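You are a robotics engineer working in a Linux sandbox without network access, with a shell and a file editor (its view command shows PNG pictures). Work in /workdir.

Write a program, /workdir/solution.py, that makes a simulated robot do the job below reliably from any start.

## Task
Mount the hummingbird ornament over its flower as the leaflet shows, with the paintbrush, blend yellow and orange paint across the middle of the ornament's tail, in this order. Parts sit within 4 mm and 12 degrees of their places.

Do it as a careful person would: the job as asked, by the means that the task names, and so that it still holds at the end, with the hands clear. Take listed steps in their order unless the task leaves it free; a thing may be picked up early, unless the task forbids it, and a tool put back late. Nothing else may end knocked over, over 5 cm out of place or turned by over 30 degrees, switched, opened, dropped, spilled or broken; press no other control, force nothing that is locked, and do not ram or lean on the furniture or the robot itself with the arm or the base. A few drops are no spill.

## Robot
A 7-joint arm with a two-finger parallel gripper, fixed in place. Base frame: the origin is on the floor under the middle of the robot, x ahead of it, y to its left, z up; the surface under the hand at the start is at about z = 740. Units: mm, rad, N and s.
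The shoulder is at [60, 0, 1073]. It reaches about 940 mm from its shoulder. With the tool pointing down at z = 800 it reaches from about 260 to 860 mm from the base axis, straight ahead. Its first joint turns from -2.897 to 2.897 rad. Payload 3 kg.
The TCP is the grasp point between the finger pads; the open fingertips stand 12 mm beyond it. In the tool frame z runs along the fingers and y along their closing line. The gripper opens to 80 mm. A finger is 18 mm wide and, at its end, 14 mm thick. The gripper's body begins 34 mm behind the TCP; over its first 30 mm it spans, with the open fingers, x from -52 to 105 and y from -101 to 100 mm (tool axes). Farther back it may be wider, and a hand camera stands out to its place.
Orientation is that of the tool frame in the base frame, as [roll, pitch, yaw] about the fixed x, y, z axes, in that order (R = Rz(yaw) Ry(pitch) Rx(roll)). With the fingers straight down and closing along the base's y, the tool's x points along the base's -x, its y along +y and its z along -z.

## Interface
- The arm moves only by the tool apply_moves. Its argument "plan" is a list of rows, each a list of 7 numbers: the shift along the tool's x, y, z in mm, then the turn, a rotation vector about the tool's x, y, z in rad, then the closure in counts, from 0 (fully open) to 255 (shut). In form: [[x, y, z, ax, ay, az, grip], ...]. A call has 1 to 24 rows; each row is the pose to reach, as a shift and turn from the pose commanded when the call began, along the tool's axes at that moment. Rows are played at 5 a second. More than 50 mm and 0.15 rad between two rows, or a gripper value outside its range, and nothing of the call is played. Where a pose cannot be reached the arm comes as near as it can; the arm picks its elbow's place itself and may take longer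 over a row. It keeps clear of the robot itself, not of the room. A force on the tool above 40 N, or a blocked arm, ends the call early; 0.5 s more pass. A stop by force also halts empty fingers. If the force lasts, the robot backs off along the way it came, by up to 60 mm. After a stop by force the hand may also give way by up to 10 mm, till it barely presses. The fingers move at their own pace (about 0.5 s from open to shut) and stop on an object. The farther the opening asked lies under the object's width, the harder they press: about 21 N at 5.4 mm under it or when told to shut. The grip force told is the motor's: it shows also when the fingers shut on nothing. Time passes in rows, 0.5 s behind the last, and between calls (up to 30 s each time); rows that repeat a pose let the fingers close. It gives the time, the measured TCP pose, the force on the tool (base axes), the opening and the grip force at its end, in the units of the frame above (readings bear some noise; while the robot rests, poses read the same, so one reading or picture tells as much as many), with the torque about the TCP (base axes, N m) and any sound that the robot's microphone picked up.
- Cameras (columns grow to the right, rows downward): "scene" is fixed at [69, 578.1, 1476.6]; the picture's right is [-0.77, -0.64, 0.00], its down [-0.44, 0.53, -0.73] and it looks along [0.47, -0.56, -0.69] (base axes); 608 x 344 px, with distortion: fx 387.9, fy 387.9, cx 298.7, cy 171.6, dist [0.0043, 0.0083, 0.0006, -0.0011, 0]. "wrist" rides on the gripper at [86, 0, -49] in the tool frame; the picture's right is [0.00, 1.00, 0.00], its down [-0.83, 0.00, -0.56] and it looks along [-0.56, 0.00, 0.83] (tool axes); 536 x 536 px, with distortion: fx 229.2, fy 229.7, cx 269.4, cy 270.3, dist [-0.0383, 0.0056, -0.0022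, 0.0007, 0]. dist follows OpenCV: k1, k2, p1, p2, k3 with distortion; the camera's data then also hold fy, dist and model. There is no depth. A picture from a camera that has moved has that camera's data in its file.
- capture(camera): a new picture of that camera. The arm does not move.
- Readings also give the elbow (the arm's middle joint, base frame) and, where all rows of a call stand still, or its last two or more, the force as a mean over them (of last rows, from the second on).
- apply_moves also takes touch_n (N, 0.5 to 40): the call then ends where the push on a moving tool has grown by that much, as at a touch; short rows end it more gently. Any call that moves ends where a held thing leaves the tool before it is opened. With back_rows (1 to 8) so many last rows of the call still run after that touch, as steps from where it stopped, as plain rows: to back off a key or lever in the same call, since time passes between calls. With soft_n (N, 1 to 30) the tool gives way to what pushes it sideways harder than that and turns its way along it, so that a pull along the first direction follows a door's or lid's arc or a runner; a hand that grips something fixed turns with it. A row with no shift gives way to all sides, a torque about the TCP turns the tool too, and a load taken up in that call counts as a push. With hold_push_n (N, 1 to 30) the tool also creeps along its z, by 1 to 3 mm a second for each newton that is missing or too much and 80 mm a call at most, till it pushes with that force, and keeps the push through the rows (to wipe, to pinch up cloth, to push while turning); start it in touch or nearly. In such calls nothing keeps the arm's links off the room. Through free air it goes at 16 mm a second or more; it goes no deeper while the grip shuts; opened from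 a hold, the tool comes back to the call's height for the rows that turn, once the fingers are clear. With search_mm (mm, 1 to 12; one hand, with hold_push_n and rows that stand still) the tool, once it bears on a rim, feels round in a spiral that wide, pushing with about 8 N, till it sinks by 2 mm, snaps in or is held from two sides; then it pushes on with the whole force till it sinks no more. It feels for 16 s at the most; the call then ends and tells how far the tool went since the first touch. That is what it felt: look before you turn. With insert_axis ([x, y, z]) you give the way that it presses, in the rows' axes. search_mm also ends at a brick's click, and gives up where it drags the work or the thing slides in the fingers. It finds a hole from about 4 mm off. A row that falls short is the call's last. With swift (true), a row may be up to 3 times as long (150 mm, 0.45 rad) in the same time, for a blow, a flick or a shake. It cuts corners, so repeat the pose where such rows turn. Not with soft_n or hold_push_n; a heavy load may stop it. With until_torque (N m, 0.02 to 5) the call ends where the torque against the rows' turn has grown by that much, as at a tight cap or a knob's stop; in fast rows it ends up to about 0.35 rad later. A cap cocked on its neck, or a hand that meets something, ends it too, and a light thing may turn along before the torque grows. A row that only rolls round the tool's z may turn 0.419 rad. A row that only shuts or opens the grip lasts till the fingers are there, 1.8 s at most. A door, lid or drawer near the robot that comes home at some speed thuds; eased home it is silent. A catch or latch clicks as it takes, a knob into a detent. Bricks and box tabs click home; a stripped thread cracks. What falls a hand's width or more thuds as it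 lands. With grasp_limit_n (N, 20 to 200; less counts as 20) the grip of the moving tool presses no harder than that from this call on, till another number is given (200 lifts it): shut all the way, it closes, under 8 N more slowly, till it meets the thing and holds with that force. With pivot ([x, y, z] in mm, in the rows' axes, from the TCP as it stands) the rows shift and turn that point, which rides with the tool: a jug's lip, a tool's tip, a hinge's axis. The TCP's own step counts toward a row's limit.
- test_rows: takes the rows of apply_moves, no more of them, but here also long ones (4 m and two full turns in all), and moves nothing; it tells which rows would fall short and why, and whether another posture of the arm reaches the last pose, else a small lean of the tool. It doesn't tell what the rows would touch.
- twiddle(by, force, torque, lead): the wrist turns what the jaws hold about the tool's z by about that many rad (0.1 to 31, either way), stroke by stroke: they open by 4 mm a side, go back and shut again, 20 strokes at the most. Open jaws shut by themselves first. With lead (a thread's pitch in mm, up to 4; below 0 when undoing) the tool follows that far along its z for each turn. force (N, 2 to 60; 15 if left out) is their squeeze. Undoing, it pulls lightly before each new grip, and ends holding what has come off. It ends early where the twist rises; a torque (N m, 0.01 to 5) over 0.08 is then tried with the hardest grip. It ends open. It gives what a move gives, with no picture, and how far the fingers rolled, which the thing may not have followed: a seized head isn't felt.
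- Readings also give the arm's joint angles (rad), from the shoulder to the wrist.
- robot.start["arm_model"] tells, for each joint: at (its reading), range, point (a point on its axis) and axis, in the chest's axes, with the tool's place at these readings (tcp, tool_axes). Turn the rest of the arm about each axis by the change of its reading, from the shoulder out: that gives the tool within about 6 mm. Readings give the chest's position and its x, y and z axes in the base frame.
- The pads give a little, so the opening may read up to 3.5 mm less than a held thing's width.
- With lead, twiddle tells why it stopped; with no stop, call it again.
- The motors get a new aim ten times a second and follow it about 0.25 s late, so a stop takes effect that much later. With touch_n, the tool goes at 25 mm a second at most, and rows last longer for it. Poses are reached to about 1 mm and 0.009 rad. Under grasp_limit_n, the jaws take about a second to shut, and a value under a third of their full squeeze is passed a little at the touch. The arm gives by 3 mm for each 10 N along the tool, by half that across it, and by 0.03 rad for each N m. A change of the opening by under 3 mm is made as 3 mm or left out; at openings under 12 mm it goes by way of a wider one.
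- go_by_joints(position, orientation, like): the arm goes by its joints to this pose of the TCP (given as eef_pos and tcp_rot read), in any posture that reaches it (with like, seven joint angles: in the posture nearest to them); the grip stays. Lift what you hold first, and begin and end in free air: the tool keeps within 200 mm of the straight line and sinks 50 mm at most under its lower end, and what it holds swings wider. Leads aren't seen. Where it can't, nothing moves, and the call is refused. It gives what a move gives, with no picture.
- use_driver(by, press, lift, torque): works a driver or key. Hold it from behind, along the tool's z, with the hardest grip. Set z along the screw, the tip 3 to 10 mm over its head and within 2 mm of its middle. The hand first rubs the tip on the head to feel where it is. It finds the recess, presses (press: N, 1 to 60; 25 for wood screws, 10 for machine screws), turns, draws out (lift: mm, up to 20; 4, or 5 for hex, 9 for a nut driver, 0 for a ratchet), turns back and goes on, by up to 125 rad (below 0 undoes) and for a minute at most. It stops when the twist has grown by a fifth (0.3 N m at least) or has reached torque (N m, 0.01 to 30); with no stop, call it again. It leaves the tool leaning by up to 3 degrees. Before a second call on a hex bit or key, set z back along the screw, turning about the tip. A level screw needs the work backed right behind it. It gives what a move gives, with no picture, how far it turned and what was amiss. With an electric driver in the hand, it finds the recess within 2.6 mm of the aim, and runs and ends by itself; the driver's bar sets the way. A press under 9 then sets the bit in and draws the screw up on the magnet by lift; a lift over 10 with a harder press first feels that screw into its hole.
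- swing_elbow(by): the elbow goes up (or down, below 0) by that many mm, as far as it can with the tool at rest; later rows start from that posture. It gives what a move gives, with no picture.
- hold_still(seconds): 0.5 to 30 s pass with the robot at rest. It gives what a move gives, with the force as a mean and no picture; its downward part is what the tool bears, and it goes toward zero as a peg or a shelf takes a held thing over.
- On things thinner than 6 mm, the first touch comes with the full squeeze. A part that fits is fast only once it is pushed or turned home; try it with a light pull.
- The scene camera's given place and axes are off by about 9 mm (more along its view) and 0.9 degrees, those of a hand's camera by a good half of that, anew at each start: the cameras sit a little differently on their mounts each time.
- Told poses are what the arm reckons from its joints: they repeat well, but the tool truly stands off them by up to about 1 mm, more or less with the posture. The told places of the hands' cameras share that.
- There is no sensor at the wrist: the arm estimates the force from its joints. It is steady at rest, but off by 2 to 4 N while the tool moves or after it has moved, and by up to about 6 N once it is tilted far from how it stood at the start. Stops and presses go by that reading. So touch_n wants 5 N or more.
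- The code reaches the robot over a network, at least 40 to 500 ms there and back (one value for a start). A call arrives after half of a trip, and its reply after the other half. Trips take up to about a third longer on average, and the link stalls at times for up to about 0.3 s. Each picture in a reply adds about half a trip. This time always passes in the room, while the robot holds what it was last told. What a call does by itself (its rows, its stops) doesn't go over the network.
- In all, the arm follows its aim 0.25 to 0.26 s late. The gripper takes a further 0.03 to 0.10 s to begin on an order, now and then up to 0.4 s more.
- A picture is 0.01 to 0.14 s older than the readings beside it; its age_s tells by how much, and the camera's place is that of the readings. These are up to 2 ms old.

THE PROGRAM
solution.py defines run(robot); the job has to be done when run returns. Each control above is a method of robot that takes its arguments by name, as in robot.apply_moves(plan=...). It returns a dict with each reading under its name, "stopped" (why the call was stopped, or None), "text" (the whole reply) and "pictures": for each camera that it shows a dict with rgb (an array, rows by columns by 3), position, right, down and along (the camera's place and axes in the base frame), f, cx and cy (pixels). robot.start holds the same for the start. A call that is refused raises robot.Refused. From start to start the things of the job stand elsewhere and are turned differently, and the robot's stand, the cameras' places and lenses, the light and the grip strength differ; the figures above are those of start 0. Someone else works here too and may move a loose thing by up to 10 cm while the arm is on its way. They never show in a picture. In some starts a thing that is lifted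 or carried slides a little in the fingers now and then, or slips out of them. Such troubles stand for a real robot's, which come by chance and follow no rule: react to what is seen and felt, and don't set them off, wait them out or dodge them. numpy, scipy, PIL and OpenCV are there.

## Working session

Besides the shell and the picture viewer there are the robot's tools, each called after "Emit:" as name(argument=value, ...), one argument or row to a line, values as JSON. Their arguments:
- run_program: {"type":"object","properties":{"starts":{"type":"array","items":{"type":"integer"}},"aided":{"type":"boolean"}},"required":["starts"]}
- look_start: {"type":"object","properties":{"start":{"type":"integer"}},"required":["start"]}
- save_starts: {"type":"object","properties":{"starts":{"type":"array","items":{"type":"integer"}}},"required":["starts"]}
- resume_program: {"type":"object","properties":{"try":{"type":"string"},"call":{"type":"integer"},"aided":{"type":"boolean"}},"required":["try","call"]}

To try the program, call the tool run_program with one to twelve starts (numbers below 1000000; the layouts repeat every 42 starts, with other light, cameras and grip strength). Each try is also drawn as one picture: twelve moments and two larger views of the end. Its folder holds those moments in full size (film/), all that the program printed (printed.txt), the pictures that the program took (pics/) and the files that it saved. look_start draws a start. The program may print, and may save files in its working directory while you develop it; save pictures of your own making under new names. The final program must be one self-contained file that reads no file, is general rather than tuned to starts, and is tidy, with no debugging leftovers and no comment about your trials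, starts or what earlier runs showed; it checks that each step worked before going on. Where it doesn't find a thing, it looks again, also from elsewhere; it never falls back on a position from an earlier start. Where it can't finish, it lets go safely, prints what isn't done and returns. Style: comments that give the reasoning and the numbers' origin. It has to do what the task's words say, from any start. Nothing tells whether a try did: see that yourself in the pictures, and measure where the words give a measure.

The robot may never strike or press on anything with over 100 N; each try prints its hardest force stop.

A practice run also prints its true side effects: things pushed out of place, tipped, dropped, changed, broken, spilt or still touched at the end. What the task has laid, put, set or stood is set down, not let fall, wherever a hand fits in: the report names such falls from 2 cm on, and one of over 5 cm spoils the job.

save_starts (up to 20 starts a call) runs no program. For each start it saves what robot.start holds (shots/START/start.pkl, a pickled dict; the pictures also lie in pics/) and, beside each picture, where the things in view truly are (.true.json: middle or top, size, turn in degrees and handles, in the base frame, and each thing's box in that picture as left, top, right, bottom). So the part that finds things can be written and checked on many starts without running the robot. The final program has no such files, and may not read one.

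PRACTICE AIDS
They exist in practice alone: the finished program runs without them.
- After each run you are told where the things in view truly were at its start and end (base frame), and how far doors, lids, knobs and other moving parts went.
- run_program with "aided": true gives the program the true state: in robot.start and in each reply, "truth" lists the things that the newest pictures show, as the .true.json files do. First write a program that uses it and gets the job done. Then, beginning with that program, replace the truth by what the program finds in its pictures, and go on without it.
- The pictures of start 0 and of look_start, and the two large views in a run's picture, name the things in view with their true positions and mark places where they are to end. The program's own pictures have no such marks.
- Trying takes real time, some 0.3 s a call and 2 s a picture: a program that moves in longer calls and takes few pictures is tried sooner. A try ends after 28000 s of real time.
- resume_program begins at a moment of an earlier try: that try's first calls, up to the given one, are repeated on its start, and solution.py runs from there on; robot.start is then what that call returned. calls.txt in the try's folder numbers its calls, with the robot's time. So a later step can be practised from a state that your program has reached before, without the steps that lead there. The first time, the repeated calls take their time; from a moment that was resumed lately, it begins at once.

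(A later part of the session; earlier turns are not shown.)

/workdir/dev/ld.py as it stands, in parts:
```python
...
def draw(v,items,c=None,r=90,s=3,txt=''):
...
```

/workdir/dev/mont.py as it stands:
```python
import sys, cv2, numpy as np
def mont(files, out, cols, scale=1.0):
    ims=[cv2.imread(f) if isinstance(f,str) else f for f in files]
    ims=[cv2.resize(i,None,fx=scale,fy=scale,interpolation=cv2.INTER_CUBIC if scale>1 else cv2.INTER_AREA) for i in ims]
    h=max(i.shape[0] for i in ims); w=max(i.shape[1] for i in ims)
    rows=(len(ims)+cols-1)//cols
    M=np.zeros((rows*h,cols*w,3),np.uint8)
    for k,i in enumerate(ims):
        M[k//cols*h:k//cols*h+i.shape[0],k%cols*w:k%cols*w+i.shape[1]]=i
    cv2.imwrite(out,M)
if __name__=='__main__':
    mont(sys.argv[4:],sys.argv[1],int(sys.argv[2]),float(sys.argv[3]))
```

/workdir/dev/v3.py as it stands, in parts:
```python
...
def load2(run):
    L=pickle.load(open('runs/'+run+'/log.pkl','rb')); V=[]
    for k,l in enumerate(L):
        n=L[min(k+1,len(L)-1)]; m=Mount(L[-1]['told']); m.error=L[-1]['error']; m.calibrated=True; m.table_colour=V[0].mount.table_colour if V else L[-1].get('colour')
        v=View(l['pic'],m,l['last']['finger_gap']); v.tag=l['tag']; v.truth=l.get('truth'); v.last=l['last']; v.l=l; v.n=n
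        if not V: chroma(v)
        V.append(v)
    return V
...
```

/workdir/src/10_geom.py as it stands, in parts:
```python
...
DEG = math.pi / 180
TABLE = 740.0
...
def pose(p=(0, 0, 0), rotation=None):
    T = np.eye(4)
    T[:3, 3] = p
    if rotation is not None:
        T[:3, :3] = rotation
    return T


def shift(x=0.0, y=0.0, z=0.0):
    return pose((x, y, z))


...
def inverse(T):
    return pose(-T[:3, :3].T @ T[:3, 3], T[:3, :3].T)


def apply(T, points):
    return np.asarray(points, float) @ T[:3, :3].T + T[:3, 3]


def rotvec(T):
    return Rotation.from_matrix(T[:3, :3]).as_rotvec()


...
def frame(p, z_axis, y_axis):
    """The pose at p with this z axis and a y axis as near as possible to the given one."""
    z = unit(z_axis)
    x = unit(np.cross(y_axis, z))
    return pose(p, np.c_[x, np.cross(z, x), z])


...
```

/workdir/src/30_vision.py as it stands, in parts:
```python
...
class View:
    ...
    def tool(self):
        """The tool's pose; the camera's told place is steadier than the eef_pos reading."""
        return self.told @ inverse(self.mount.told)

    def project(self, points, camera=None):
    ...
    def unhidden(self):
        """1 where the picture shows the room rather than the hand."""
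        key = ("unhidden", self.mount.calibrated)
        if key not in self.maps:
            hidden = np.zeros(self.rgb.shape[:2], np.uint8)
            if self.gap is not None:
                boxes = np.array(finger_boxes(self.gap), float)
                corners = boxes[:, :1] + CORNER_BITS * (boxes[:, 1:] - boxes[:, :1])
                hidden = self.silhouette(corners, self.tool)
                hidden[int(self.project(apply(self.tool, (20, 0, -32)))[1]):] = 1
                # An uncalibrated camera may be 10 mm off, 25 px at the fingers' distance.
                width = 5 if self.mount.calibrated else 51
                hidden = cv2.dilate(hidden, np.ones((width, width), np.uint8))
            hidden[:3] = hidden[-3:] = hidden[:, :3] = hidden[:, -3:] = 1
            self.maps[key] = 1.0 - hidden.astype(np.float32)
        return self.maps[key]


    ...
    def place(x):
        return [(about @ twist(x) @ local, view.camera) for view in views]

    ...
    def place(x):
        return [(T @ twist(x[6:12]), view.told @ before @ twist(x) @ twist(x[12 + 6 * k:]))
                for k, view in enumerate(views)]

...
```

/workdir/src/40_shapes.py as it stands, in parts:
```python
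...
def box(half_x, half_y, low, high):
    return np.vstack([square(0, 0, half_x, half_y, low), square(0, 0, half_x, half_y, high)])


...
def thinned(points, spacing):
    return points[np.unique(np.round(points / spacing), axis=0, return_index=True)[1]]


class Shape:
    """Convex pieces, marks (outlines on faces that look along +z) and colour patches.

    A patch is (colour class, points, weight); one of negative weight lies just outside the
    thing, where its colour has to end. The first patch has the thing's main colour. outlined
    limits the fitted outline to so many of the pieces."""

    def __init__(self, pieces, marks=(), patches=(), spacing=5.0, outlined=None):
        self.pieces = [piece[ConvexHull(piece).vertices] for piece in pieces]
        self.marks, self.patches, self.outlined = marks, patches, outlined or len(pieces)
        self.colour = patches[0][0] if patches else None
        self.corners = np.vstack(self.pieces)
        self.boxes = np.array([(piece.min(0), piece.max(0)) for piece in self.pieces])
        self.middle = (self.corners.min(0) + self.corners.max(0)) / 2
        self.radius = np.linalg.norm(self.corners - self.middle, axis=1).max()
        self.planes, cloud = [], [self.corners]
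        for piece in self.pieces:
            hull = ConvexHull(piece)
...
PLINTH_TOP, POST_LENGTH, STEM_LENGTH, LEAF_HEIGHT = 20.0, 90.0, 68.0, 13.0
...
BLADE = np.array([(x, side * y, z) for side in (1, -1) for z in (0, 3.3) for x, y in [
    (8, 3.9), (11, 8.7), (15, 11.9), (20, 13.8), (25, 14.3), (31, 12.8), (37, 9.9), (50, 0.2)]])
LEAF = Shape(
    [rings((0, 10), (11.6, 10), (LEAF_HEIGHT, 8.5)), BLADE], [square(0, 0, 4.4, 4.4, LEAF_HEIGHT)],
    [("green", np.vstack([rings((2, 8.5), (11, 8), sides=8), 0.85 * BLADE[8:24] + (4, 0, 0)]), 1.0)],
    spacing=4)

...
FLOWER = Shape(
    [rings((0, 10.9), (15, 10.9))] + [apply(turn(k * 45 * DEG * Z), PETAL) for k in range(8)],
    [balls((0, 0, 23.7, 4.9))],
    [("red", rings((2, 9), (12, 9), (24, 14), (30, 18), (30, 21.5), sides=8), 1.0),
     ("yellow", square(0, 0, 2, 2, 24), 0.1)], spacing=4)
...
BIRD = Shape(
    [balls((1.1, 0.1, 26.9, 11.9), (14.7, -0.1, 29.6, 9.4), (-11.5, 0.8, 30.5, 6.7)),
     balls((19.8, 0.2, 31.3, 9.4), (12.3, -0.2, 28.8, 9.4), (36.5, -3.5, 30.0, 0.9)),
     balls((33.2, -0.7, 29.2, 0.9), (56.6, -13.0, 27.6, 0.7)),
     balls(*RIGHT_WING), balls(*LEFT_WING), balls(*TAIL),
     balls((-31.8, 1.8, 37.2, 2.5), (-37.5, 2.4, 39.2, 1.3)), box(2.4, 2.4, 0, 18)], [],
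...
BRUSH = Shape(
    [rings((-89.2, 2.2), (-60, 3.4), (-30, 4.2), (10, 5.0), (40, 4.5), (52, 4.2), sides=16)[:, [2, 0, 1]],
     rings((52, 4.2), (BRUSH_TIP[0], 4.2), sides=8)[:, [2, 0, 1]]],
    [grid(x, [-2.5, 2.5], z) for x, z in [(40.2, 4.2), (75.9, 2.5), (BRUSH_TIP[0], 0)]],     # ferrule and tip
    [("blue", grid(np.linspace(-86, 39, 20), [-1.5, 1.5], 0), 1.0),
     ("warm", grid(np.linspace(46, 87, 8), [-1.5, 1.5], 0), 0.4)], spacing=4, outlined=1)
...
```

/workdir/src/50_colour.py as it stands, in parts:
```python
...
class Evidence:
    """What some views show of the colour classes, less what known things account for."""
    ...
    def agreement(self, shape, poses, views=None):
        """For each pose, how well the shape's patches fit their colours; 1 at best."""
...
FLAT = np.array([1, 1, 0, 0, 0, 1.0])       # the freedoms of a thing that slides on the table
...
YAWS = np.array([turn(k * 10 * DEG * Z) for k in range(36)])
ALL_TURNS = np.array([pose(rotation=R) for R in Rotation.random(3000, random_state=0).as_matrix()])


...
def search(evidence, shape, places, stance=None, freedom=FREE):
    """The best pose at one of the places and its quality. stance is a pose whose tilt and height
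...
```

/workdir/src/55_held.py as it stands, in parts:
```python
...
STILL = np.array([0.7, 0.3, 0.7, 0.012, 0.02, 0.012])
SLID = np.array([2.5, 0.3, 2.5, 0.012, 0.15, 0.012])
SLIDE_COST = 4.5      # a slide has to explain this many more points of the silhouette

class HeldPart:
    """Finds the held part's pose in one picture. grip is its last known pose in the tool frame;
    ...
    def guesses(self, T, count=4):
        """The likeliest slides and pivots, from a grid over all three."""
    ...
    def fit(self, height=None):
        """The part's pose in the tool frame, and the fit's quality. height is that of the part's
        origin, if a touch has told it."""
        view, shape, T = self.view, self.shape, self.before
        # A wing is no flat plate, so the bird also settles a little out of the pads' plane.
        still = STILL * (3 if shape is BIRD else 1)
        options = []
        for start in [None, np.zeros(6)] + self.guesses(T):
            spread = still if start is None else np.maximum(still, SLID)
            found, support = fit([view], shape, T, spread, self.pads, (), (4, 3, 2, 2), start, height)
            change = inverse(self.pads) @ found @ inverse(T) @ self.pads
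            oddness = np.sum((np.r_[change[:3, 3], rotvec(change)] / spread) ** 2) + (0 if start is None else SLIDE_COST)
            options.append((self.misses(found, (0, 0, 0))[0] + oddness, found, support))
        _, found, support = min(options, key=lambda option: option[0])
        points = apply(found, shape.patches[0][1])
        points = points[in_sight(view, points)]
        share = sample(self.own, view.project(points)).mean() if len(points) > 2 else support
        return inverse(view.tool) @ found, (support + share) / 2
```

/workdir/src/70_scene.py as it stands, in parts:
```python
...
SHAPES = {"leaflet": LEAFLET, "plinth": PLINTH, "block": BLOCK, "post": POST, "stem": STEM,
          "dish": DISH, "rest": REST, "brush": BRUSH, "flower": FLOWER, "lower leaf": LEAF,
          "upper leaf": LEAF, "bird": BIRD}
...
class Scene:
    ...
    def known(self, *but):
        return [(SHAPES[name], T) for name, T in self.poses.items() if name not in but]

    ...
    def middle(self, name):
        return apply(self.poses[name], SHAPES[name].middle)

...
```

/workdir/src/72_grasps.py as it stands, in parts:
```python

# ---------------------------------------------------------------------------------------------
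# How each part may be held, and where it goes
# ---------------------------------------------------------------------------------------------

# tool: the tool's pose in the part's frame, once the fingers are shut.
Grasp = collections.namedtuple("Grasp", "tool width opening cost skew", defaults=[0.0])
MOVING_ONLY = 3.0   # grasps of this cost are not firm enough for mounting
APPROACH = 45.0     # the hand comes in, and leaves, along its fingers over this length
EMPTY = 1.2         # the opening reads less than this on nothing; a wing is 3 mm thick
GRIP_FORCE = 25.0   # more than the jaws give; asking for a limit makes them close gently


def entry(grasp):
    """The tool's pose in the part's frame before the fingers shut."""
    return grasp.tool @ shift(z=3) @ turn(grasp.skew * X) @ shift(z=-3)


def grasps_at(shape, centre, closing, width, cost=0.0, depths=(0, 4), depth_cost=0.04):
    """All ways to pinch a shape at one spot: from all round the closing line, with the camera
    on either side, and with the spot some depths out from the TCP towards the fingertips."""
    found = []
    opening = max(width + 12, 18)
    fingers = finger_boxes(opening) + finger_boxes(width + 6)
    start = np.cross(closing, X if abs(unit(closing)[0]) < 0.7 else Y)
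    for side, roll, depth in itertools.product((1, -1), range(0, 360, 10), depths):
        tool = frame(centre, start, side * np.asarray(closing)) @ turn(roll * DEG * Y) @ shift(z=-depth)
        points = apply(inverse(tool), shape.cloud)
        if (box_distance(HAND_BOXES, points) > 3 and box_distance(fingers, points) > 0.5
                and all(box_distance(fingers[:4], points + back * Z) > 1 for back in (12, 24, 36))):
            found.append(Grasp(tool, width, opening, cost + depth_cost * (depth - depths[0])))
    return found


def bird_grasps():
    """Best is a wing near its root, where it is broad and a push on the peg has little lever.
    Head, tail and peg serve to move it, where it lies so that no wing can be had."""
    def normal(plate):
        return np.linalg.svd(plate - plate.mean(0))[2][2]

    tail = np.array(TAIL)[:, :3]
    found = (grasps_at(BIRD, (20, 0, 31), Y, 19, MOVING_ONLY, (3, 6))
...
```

```bash
cd /workdir && python3 - <<'E'
import re
def sub(f,a,b):
    s=open(f).read(); assert s.count(a)==1,(f,a,s.count(a)); open(f,'w').write(s.replace(a,b))
sub('src/30_vision.py','''                hidden[int(self.project(apply(self.tool, (20, 0, -32)))[1]):] = 1
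''','''                # The edge of the gripper's body runs across the foot of the picture.
                edge = self.project(apply(self.tool, [(17, y, -34.5) for y in range(-60, 61, 20)]))
                rows, columns = np.ogrid[:len(hidden), :len(hidden[0])]
                hidden[rows > np.interp(columns, *edge.T)] = 1
''')
sub('src/55_held.py','''        # A wing is no flat plate, so the bird also settles a little out of the pads' plane.
        still = STILL * (3 if shape is BIRD else 1)
        options = []
        for start in [None, np.zeros(6)] + self.guesses(T):
            spread = still if start is None else np.maximum(still, SLID)
''','''        # Wings and petals are no flat plates, so these also settle out of the pads' plane.
        still = STILL * (3 if shape is BIRD else 1)
        slid = np.maximum(SLID, STILL * (7 if shape is FLOWER else 3 if shape is BIRD else 1) * (0, 0.5, 0, 1, 0, 1))
        options = []
        for start in [None, np.zeros(6)] + self.guesses(T):
            spread = still if start is None else slid
''')
sub('src/55_held.py',"slid = np.maximum(SLID, STILL * (7 if shape is FLOWER else 3 if shape is BIRD else 1) * (0, 0.5, 0, 1, 0, 1))","slid = WOBBLED if shape in (BIRD, FLOWER) else SLID")
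sub('src/55_held.py',"SLIDE_COST = 4.5 ","WOBBLED = np.array([2.5, 1.0, 2.5, 0.07, 0.15, 0.07])\nSLIDE_COST = 4.5 ")
E
cat > dev/h6.py <<'E'
# replays the in-hand fits of a run from the grip as taken; prints error against the truth
__name__='x'
exec(open('/workdir/dev/v3.py').read())
TN={'post':'oak post','stem':'flower stem','brush':'paintbrush','flower':'clay flower','lower leaf':'clay leaf','upper leaf':'clay leaf','bird':'hummingbird ornament'}
for run in sys.argv[1].split(','):
    V=load2(run); grip=None; last=None
    for k,v in enumerate(V):
        n=v.l['held']
        if not n or v.last['finger_gap']<1.2: last=None; continue
        if len(sys.argv)>2 and not re.search(sys.argv[2],n): continue
        if n!=last: grip=v.l['grip']
        last=n; sh=SHAPES[n]
        g,q=HeldPart(v,sh,grip,[(SHAPES[a],T) for a,T in v.l['poses'].items()]).fit()
        T=v.tool@g; c=apply(T,sh.middle); ts=[t for t in v.truth or [] if t['name']==TN[n]]
        t=min(ts,key=lambda t:np.linalg.norm(c-t['centre'])) if ts else None
        d=g@inverse(grip); grip=g
        tilt=math.degrees(math.acos(min(1,T[2,2]))) if n!='brush' else math.degrees(math.asin(-T[2,0]))
        print(run[-6:],k,n,f'q{q:.2f}',(apply(d,2*Z)-2*Z).round(1),(rotvec(d)/DEG).round(1),'| err',(c-t['centre']).round(1) if t else '',f'tilt {tilt:.1f}',t['tilt'] if t else '')
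E
python3 dev/h6.py 014_start0,014_start5 'post|stem|flower|bird'
```

```text
start0 16 post q1.00 [-0.1  0.3 -0.1] [-0.2 -0.2  0.2] | err [-0.9  1.1 -0.3] tilt 0.1 0
start0 17 post q1.00 [0.1 0.1 0. ] [0.1 0.1 0. ] | err [-1.2  0.9  0.4] tilt 0.1 0
start0 22 stem q1.00 [ 0.   0.3 -0. ] [-0.2  0.   0.1] | err [ 0.   2.5 -0.8] tilt 0.5 1
start0 23 stem q0.99 [ 0.   0.1 -0.1] [0.3 0.1 0. ] | err [-0.2  2.1 -0.3] tilt 0.5 1
start0 24 stem q0.99 [0.  0.1 0. ] [0.1 0.1 0. ] | err [ 0.   2.1 -1.4] tilt 0.5 1
start0 25 stem q1.00 [-0.  -0.  -0.1] [ 0.2 -0.1 -0. ] | err [-0.1  2.5 -1.1] tilt 0.1 1
start0 26 stem q1.00 [0.  0.  0.1] [-0.1  0.   0. ] | err [-0.5  2.3 -0.9] tilt 0.0 1
start0 44 stem q0.88 [-0.6  0.1 -0.6] [-0.5  0.5 -0. ] | err [ 0.3 -0.2 -0.7] tilt 0.8 1
start0 45 stem q0.94 [-0.3 -0.   0.2] [0.1 0.5 0. ] | err [-0.1  0.3 -1. ] tilt 5.7 5
start0 61 stem q0.87 [-0.3  0.1 -0.1] [-0.4 -0.  -0.1] | err [ 0.2  0.1 -0.9] tilt 0.7 0
start0 62 stem q0.88 [-0.2  0.1  0.1] [-0.2  0.4 -0. ] | err [-0.5 -0.7 -0.8] tilt 0.2 1
start0 86 flower q0.82 [-0.4  0.1 -0.3] [5.3 1.7 3.7] | err [-0.2  1.   0.6] tilt 4.7 5
start0 87 flower q0.81 [-0. -0.  0.] [ 0.1 -0.1  0.1] | err [-0.5  1.5  1.2] tilt 4.4 4
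start0 93 bird q0.90 [ 0.2  0.5 -1. ] [-1.1 -1.2  0.3] | err [-0.4  0.6 -0.1] tilt 1.6 1
start0 94 bird q0.91 [ 0.3  0.1 -0. ] [-0.  -0.2  0.1] | err [ 0.4  0.4 -0.1] tilt 0.8 1
start0 95 bird q0.91 [ 0.4 -0.   0.3] [ 0.3 -0.6  0.5] | err [-0.1  0.5 -0.7] tilt 0.8 2
start0 96 bird q0.92 [-0.3  0.1  0. ] [0.2 0.4 0.2] | err [ 0.1  0.3 -0.5] tilt 1.1 1
start0 97 bird q0.93 [0.2 0.1 0. ] [-0.  -0.1 -0.1] | err [ 0.   0.2 -0.6] tilt 0.7 1
start0 98 bird q0.92 [-0.2  0.1 -0.3] [0.2 0.8 0.6] | err [-0.2  0.9  0. ] tilt 0.1 0
start5 16 post q0.97 [-0.1  0.6  0.1] [-0.2  0.2  0.2] | err [ 0.7  1.2 -0.1] tilt 0.5 0
start5 17 post q0.96 [-0.   0.2 -0. ] [0.5 0.2 0.1] | err [ 1.5  0.9 -0.5] tilt 0.3 0
start5 22 stem q0.88 [ 0.6  0.2 -0.1] [-0.6 -1.4 -0.1] | err [0.2 1.1 0.3] tilt 1.6 0
start5 23 stem q0.90 [0.2 0.  0. ] [0.  0.3 0. ] | err [0.6 1.1 0.6] tilt 4.8 4
start5 24 stem q0.90 [0.1 0.  0. ] [-0.1  0.1 -0. ] | err [-0.6  1.9  0.8] tilt 5.2 4
start5 25 stem q0.87 [-0.2  0.  -0.1] [ 0.  -0.5 -0. ] | err [-0.2  1.5  1. ] tilt 5.7 4
start5 26 stem q0.86 [0.1 0.  0.1] [0.1 0.5 0. ] | err [ 0.7  1.5 -0. ] tilt 7.3 6
start5 43 flower q0.88 [-1.   0.7  0.5] [-0.1 -0.4  0.1] | err [0.4 0.1 0. ] tilt 0.1 0
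start5 44 flower q0.87 [0. 0. 0.] [ 0. -0.  0.] | err [ 0.6 -0.1 -0.6] tilt 0.6 0
start5 45 flower q0.89 [-0. -0. -0.] [-0.   0.1  0. ] | err [ 0.6 -0.1 -0.6] tilt 0.5 0
start5 46 flower q0.92 [0.1 0.  0. ] [ 0.  -0.3 -0.1] | err [0.3 1.8 0.1] tilt 36.7 36
start5 47 flower q0.88 [-0.2 -0.1  0. ] [-0.   0.1 -0. ] | err [ 0.4 -0.4 -0.3] tilt 0.5 0
start5 48 flower q0.89 [ 0. -0. -0.] [0.  0.2 0. ] | err [ 0.9 -0.7 -0.2] tilt 0.2 0
start5 49 flower q0.88 [ 0.  0. -0.] [-0.  0.  0.] | err [ 0.9 -0.6 -0.1] tilt 0.2 0
start5 50 flower q0.93 [0.3 0.1 0. ] [ 0.  -0.5 -0.2] | err [-0.2  2.2  1.2] tilt 37.1 36
start5 51 flower q0.88 [-0.3 -0.1  0.1] [-0.1  0.2  0.1] | err [ 0.8 -0.7 -0.8] tilt 0.4 0
start5 52 flower q0.87 [-0. -0.  0.] [-0.  -0.1  0. ] | err [ 0.8 -0.8 -0.8] tilt 0.5 0
start5 53 flower q0.89 [-0. -0. -0.] [0.  0.1 0. ] | err [ 0.6 -0.5 -0.8] tilt 0.4 1
start5 54 flower q0.88 [ 0.  0. -0.] [-0.   0.3  0. ] | err [ 0.4  0.  -0.7] tilt 0.1 0
start5 55 flower q0.89 [ 0. -0. -0.] [0. 0. 0.] | err [ 0.4  0.  -0.6] tilt 0.0 0
start5 56 flower q0.93 [0.3 0.1 0. ] [-0.  -0.6 -0.2] | err [0.6 1.5 0.7] tilt 37.0 36
start5 57 flower q0.88 [-0.2 -0.1  0.1] [0.  0.3 0.1] | err [ 1.4 -0.4 -0.3] tilt 0.4 0
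start5 58 flower q0.87 [ 0.1  0.  -0. ] [-0.   0.2  0.1] | err [ 0.8 -0.4 -0.2] tilt 0.2 0
start5 59 flower q0.88 [-0. -0. -0.] [-0.   0.2  0. ] | err [ 0.8 -0.3 -0.1] tilt 0.1 0
start5 60 flower q0.93 [0.2 0.1 0. ] [ 0.  -0.4 -0.1] | err [-0.1  2.1  0.2] tilt 36.9 36
start5 61 flower q0.85 [-0.2 -0.1  0. ] [-0.   0.3  0. ] | err [ 0.5 -0.7 -0.6] tilt 0.2 0
start5 62 flower q0.88 [ 0.1 -0.  -0. ] [0.  0.  0.1] | err [ 1.   0.  -0.1] tilt 0.2 0
start5 63 flower q0.87 [ 0.  0. -0.] [-0.   0.1  0. ] | err [0.9 0.1 0. ] tilt 0.2 1
start5 64 flower q0.92 [0.1 0.  0. ] [ 0.  -0.4 -0.1] | err [0.1 2.  0.9] tilt 36.7 36
start5 65 flower q0.84 [-0.5  0.3  0.8] [-6.4  2.1 -1.7] | err [ 0.9 -0.7 -0.4] tilt 7.0 7
start5 66 flower q0.83 [0.4 0.1 0.1] [-0.  -0.6  0.3] | err [ 0.9 -0.2 -0.9] tilt 6.6 7
start5 67 flower q0.84 [ 0.1  0.  -0. ] [ 0.1 -0.1  0.2] | err [ 0.7 -0.1  0. ] tilt 6.4 7
start5 68 flower q0.94 [0.1 0.  0.1] [-0.1 -0.3 -0.1] | err [-0.1  2.4  0.4] tilt 36.3 35
start5 69 flower q0.85 [ 1.4  0.  -0.2] [0.  5.8 2.7] | err [ 0.6 -0.3  0.2] tilt 9.1 10
start5 70 flower q0.87 [ 0.  0. -0.] [0.  0.1 0. ] | err [ 0.4 -0.3  0.2] tilt 9.2 10
start5 71 flower q0.88 [-0.2  0.1  0.1] [-0.2  0.1 -0.2] | err [0.5 1.9 1. ] tilt 30.6 30
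start5 72 flower q0.84 [ 0.1 -0.1  0. ] [0.1 0.2 0. ] | err [ 1.1 -0.9 -0.2] tilt 5.9 7
start5 73 flower q0.86 [ 0.1 -0.  -0.1] [0.1 0.2 0. ] | err [ 0.3 -0.3 -0.9] tilt 5.3 6
start5 74 flower q0.85 [ 0. -0. -0.] [ 0. -0.  0.] | err [ 0.4 -0.3 -0.8] tilt 5.3 6
start5 75 flower q0.84 [-0.1 -0.   0. ] [-0.1  0.  -0. ] | err [ 0.4 -0.  -0.4] tilt 5.4 6
start5 76 flower q0.85 [ 0.1  0.  -0. ] [ 0.   0.1 -0. ] | err [ 0.8 -0.4  0.2] tilt 4.8 5
start5 77 flower q0.85 [ 0.1  0.  -0. ] [ 0.   0.2 -0. ] | err [ 0.5  0.4 -0.4] tilt 4.4 5
start5 78 flower q0.85 [-0. -0. -0.] [-0.   0.1 -0. ] | err [ 0.5 -0.9  0.3] tilt 4.3 5
start5 79 flower q0.87 [ 0. -0.  0.] [-0.1  0.3  0.1] | err [1.5 1.  0.2] tilt 2.4 3
start5 80 flower q0.87 [-0. -0. -0.] [-0.1  0.1  0.1] | err [ 1.6  0.3 -0.4] tilt 1.7 2
```

```bash
cd /workdir && cat > dev/h4.py <<'E'
__name__='x'
exec(open('/workdir/dev/v3.py').read())
ims=[]
for run,k in [('014_start0',22),('014_start0',61),('014_start5',22),('014_start5',16)]:
    V=load2(run); v=V[k]; sh=SHAPES[v.l['held']]
    g,q=HeldPart(v,sh,v.l['grip'],[]).fit()
    r=110; s=3.5; c=(268,425)
    im=draw(v,[(sh,v.tool@v.l['grip']),(sh,v.tool@g)],c=c,r=r,s=s,txt=f'{run[-6:]} {k}')
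    m=cv2.warpAffine(v.unhidden(),np.float32([[s,0,-(c[0]-r)*s],[0,s,-(c[1]-r)*s]]),(770,770))[::-1,::-1]
    e=cv2.Canny((m*255).astype(np.uint8),50,100); im[e>0]=(0,0,255); ims.append(im[:,200:570])
mont(ims,'dev/a.png',4,1)
E
python3 dev/h4.py
```

```text
(no output)
```

View /workdir/dev/a.png

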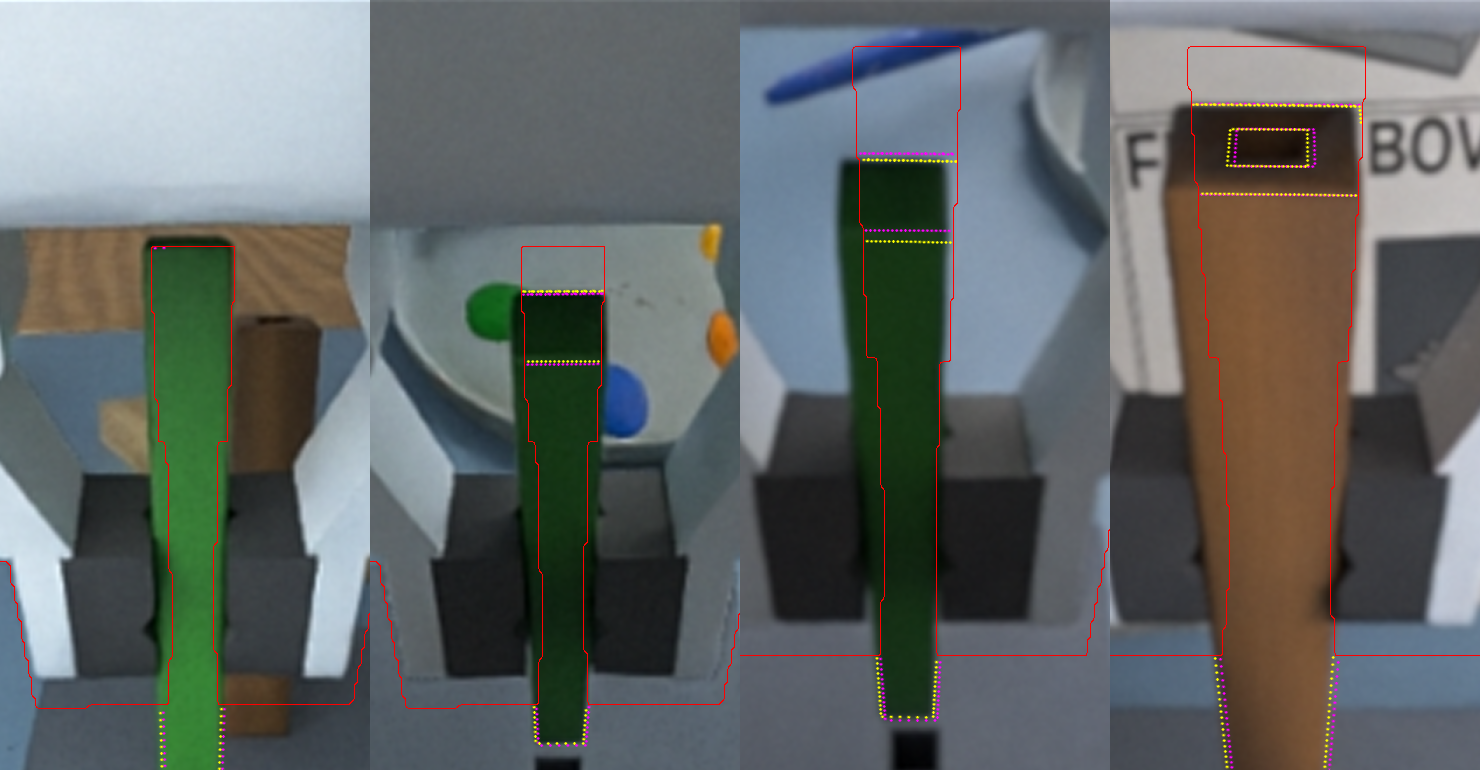

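```bash
cd /workdir && python3 - <<'E'
def sub(f,a,b):
    s=open(f).read(); assert s.count(a)==1,(f,a,s.count(a)); open(f,'w').write(s.replace(a,b))
def between(f,a,b,new):
    s=open(f).read(); i=s.index(a); j=s.index(b,i) if b else len(s); open(f,'w').write(s[:i]+new+s[j:])

# --- shapes: the solid that a thing rests on
sub('src/40_shapes.py','''    limits the fitted outline to so many of the pieces."""

    def __init__(self, pieces, marks=(), patches=(), spacing=5.0, outlined=None):
        self.pieces = [piece[ConvexHull(piece).vertices] for piece in pieces]
''','''    limits the fitted outline to so many of the pieces. solids are the pieces as they are felt,
    where that differs from their looks."""

    def __init__(self, pieces, marks=(), patches=(), spacing=5.0, outlined=None, solids=None):
        self.pieces = [piece[ConvexHull(piece).vertices] for piece in pieces]
        self.solids = solids or self.pieces
''')
sub('src/40_shapes.py','''0.85 * BLADE[8:24] + (4, 0, 0)]), 1.0)],
    spacing=4)''','''0.85 * BLADE[8:24] + (4, 0, 0)]), 1.0)],
    spacing=4, solids=[box(8, 8, 0, LEAF_HEIGHT), BLADE])''')

# --- stances move in front of the scene
s=open('src/72_grasps.py').read()
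i=s.index('\n\n# ---------------------------------------------------------------------------------------------\n# How a part comes to rest')
open('src/72_grasps.py','w').write(s[:i])
open('src/45_stances.py','w').write('''

# ---------------------------------------------------------------------------------------------
# How a part comes to rest when it is let go on the table. A direction is the one of its own
# that points down; it rolls to whichever neighbouring direction has its centre of mass lower.
# ---------------------------------------------------------------------------------------------

ALL_TURNS = np.array([pose(rotation=R) for R in Rotation.random(3000, random_state=0).as_matrix()])
Stance = collections.namedtuple("Stance", "pose fall rest")     # rest: the pose that it rolls to


def standing_on(shape, down):
    """The pose over the table's origin with this direction down and the lowest point on the top."""
    T = inverse(frame((0, 0, 0), -np.asarray(down), Y if abs(down[1]) < 0.9 else X))
    T[:3, 3] = -T[:3, :3] @ shape.middle * (1, 1, 0) + (TABLE + (np.vstack(shape.solids) @ down).max()) * Z
    return T


@functools.cache
def stances_of(shape):
    """Ways to put a thing down from which its centre of mass sinks by less than 15 mm."""
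    if shape is BRUSH:
        return [Stance(shift(z=TABLE + 5), 0.0, shift(z=TABLE + 5))]
    corners, volumes = np.vstack(shape.solids), [ConvexHull(piece).volume for piece in shape.solids]
    centre = np.average([piece.mean(0) for piece in shape.solids], 0, volumes)
    coarse = thinned(ALL_TURNS[:, 2, :3], 0.25)
    downs = np.vstack([coarse, ALL_TURNS[:, 2, :3], ConvexHull(corners).equations[:, :3]])
    heights = ((corners - centre) @ downs.T).max(0)
    # Steps of 25 degrees also roll it out of stances that a nudge would upset.
    lower = np.where(downs @ downs.T > math.cos(25 * DEG), heights, math.inf).argmin(1)
    rests = lower
    for _ in range(12):
        rests = lower[rests]
    falls = heights - heights[rests]
    return [Stance(standing_on(shape, downs[k]), falls[k], standing_on(shape, downs[rests[k]]))
            for k in np.union1d(rests, range(len(coarse))) if falls[k] < 15]


@functools.cache
def rests_of(shape):
    """The poses that a thing may lie in, less those that its symmetry makes look alike."""
    rests = {}
    for stance in stances_of(shape):
        up = np.round(4 * stance.rest[2, :3])
        rests.setdefault(tuple(up) if shape is LEAF else up[2], stance.rest)
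    return list(rests.values())
''')
sub('src/50_colour.py','''ALL_TURNS = np.array([pose(rotation=R) for R in Rotation.random(3000, random_state=0).as_matrix()])
''','')
E
cat > dev/s2.py <<'E'
exec(open('/workdir/dev/ld.py').read())
for n in ['post','stem','lower leaf','flower','bird']:
    sh=SHAPES[n]; print(n,len(stances_of(sh)))
    for T in rests_of(sh): print('   up',T[2,:3],'tilt',round(math.degrees(math.acos(np.clip(T[2,2],-1,1)))),'z',round(T[2,3]-740,1),'n',sum(np.allclose(s.rest[2,:3],T[2,:3],atol=.1) for s in stances_of(sh)))
E
python3 dev/s2.py
```

```text
post 84
   up [ 1. -0.  0.] tilt 90 z 6.9 n 23
stem 138
   up [ 1. -0.  0.] tilt 90 z 3.9 n 25
lower leaf 210
   up [1. 0. 0.] tilt 90 z 8.0 n 11
   up [ 0.2   0.98 -0.  ] tilt 90 z 9.5 n 22
   up [-0.23 -0.   -0.97] tilt 167 z 14.5 n 91
   up [ 0.2  -0.98 -0.  ] tilt 90 z 9.5 n 25
   up [-0. -0.  1.] tilt 0 z 0.0 n 61
flower 301
   up [0.87 0.36 0.33] tilt 71 z 10.2 n 25
   up [ 0.  0. -1.] tilt 180 z 30.8 n 69
   up [-0.  0.  1.] tilt 0 z 0.0 n 26
bird 137
   up [0.17 0.86 0.49] tilt 61 z 2.5 n 45
   up [ 0.43 -0.05 -0.9 ] tilt 154 z 52.8 n 24
   up [-0.7  -0.06 -0.71] tilt 136 z 59.1 n 17
```

```bash
cd /workdir && cat > dev/s3.py <<'E'
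__name__='x'
exec(open('/workdir/dev/v3.py').read())
V=load2('014_start0')
print([(k,v.tag) for k,v in enumerate(V) if 'find' in v.tag])
for ks,name in [((50,),'lower leaf'),((50,51),'lower leaf'),((64,65),'lower leaf'),((64,65,66),'lower leaf'),((47,48),'lower leaf'),((71,72),'upper leaf'),((83,84),'flower')]:
    vs=[V[k] for k in ks]; S=Scene((0,0,2000)); S.poses=dict(vs[-1].n['poses']); sh=SHAPES[name]
    ev=Evidence(vs,S.known(name)); place=S.middle(name); place[2]=TABLE+9
    print(ks,name)
    for R in rests_of(sh):
        t=time.time(); T,q=search(ev,sh,[place],R,FLAT); print('   ',R[2,:3],f'q{q:.2f} agree {ev.agreement(sh,T):.2f}',apply(T,sh.middle).round(0),f'{time.time()-t:.1f}s')
E
python3 dev/s3.py
```

```text
[(13, 'find post'), (19, 'find stem'), (28, 'find lower leaf'), (33, 'find lower leaf'), (41, 'find stem'), (47, 'find lower leaf'), (50, 'find lower leaf'), (58, 'find stem'), (64, 'find lower leaf'), (65, 'find lower leaf'), (71, 'find upper leaf'), (83, 'find flower'), (89, 'find bird'), (90, 'find bird')]
(50,) lower leaf
    [1. 0. 0.] q0.75 agree 1.00 [381. 413. 768.] 0.1s
    [ 0.2   0.98 -0.  ] q0.63 agree 1.00 [388. 419. 754.] 0.1s
    [-0.23 -0.   -0.97] q0.97 agree 1.00 [390. 416. 744.] 0.1s
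    [ 0.2  -0.98 -0.  ] q0.69 agree 0.98 [390. 416. 754.] 0.1s
    [-0. -0.  1.] q0.86 agree 0.98 [390. 415. 746.] 0.1s
(50, 51) lower leaf
    [1. 0. 0.] q0.64 agree 0.96 [379. 405. 768.] 0.2s
    [ 0.2   0.98 -0.  ] q0.61 agree 0.98 [388. 420. 754.] 0.1s
    [-0.23 -0.   -0.97] q0.97 agree 1.00 [391. 416. 744.] 0.1s
    [ 0.2  -0.98 -0.  ] q0.60 agree 0.95 [391. 416. 754.] 0.1s
    [-0. -0.  1.] q0.80 agree 0.99 [391. 416. 746.] 0.1s
(64, 65) lower leaf
    [1. 0. 0.] q0.66 agree 0.95 [425. 269. 768.] 0.2s
    [ 0.2   0.98 -0.  ] q0.59 agree 0.86 [431. 268. 754.] 0.1s
    [-0.23 -0.   -0.97] q0.94 agree 1.00 [425. 272. 744.] 0.1s
    [ 0.2  -0.98 -0.  ] q0.64 agree 0.95 [425. 271. 754.] 0.1s
    [-0. -0.  1.] q0.78 agree 0.93 [426. 272. 746.] 0.1s
(64, 65, 66) lower leaf
    [1. 0. 0.] q0.51 agree 0.78 [438. 267. 768.] 0.2s
    [ 0.2   0.98 -0.  ] q0.64 agree 0.96 [424. 267. 754.] 0.2s
    [-0.23 -0.   -0.97] q0.92 agree 1.00 [425. 272. 744.] 0.2s
    [ 0.2  -0.98 -0.  ] q0.60 agree 0.94 [425. 273. 754.] 0.2s
    [-0. -0.  1.] q0.72 agree 0.89 [426. 272. 746.] 0.2s
(47, 48) lower leaf
    [1. 0. 0.] q0.63 agree 0.93 [318. 446. 768.] 0.2s
    [ 0.2   0.98 -0.  ] q0.75 agree 0.96 [322. 450. 754.] 0.1s
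    [-0.23 -0.   -0.97] q0.83 agree 0.92 [325. 450. 744.] 0.1s
    [ 0.2  -0.98 -0.  ] q0.74 agree 0.97 [327. 448. 754.] 0.1s
    [-0. -0.  1.] q0.99 agree 1.00 [325. 450. 746.] 0.1s
(71, 72) upper leaf
    [1. 0. 0.] q0.59 agree 0.80 [505. 130. 768.] 0.2s
    [ 0.2   0.98 -0.  ] q0.64 agree 0.83 [507. 129. 754.] 0.1s
    [-0.23 -0.   -0.97] q0.74 agree 0.92 [509. 129. 744.] 0.1s
    [ 0.2  -0.98 -0.  ] q0.59 agree 0.83 [510. 116. 754.] 0.1s
    [-0. -0.  1.] q0.98 agree 1.00 [510. 130. 746.] 0.1s
(83, 84) flower
    [0.87 0.36 0.33] q0.53 agree 0.75 [505. 429. 755.] 0.2s
    [ 0.  0. -1.] q0.42 agree 0.58 [508. 430. 755.] 0.2s
    [-0.  0.  1.] q0.89 agree 0.89 [504. 429. 755.] 0.2s
```

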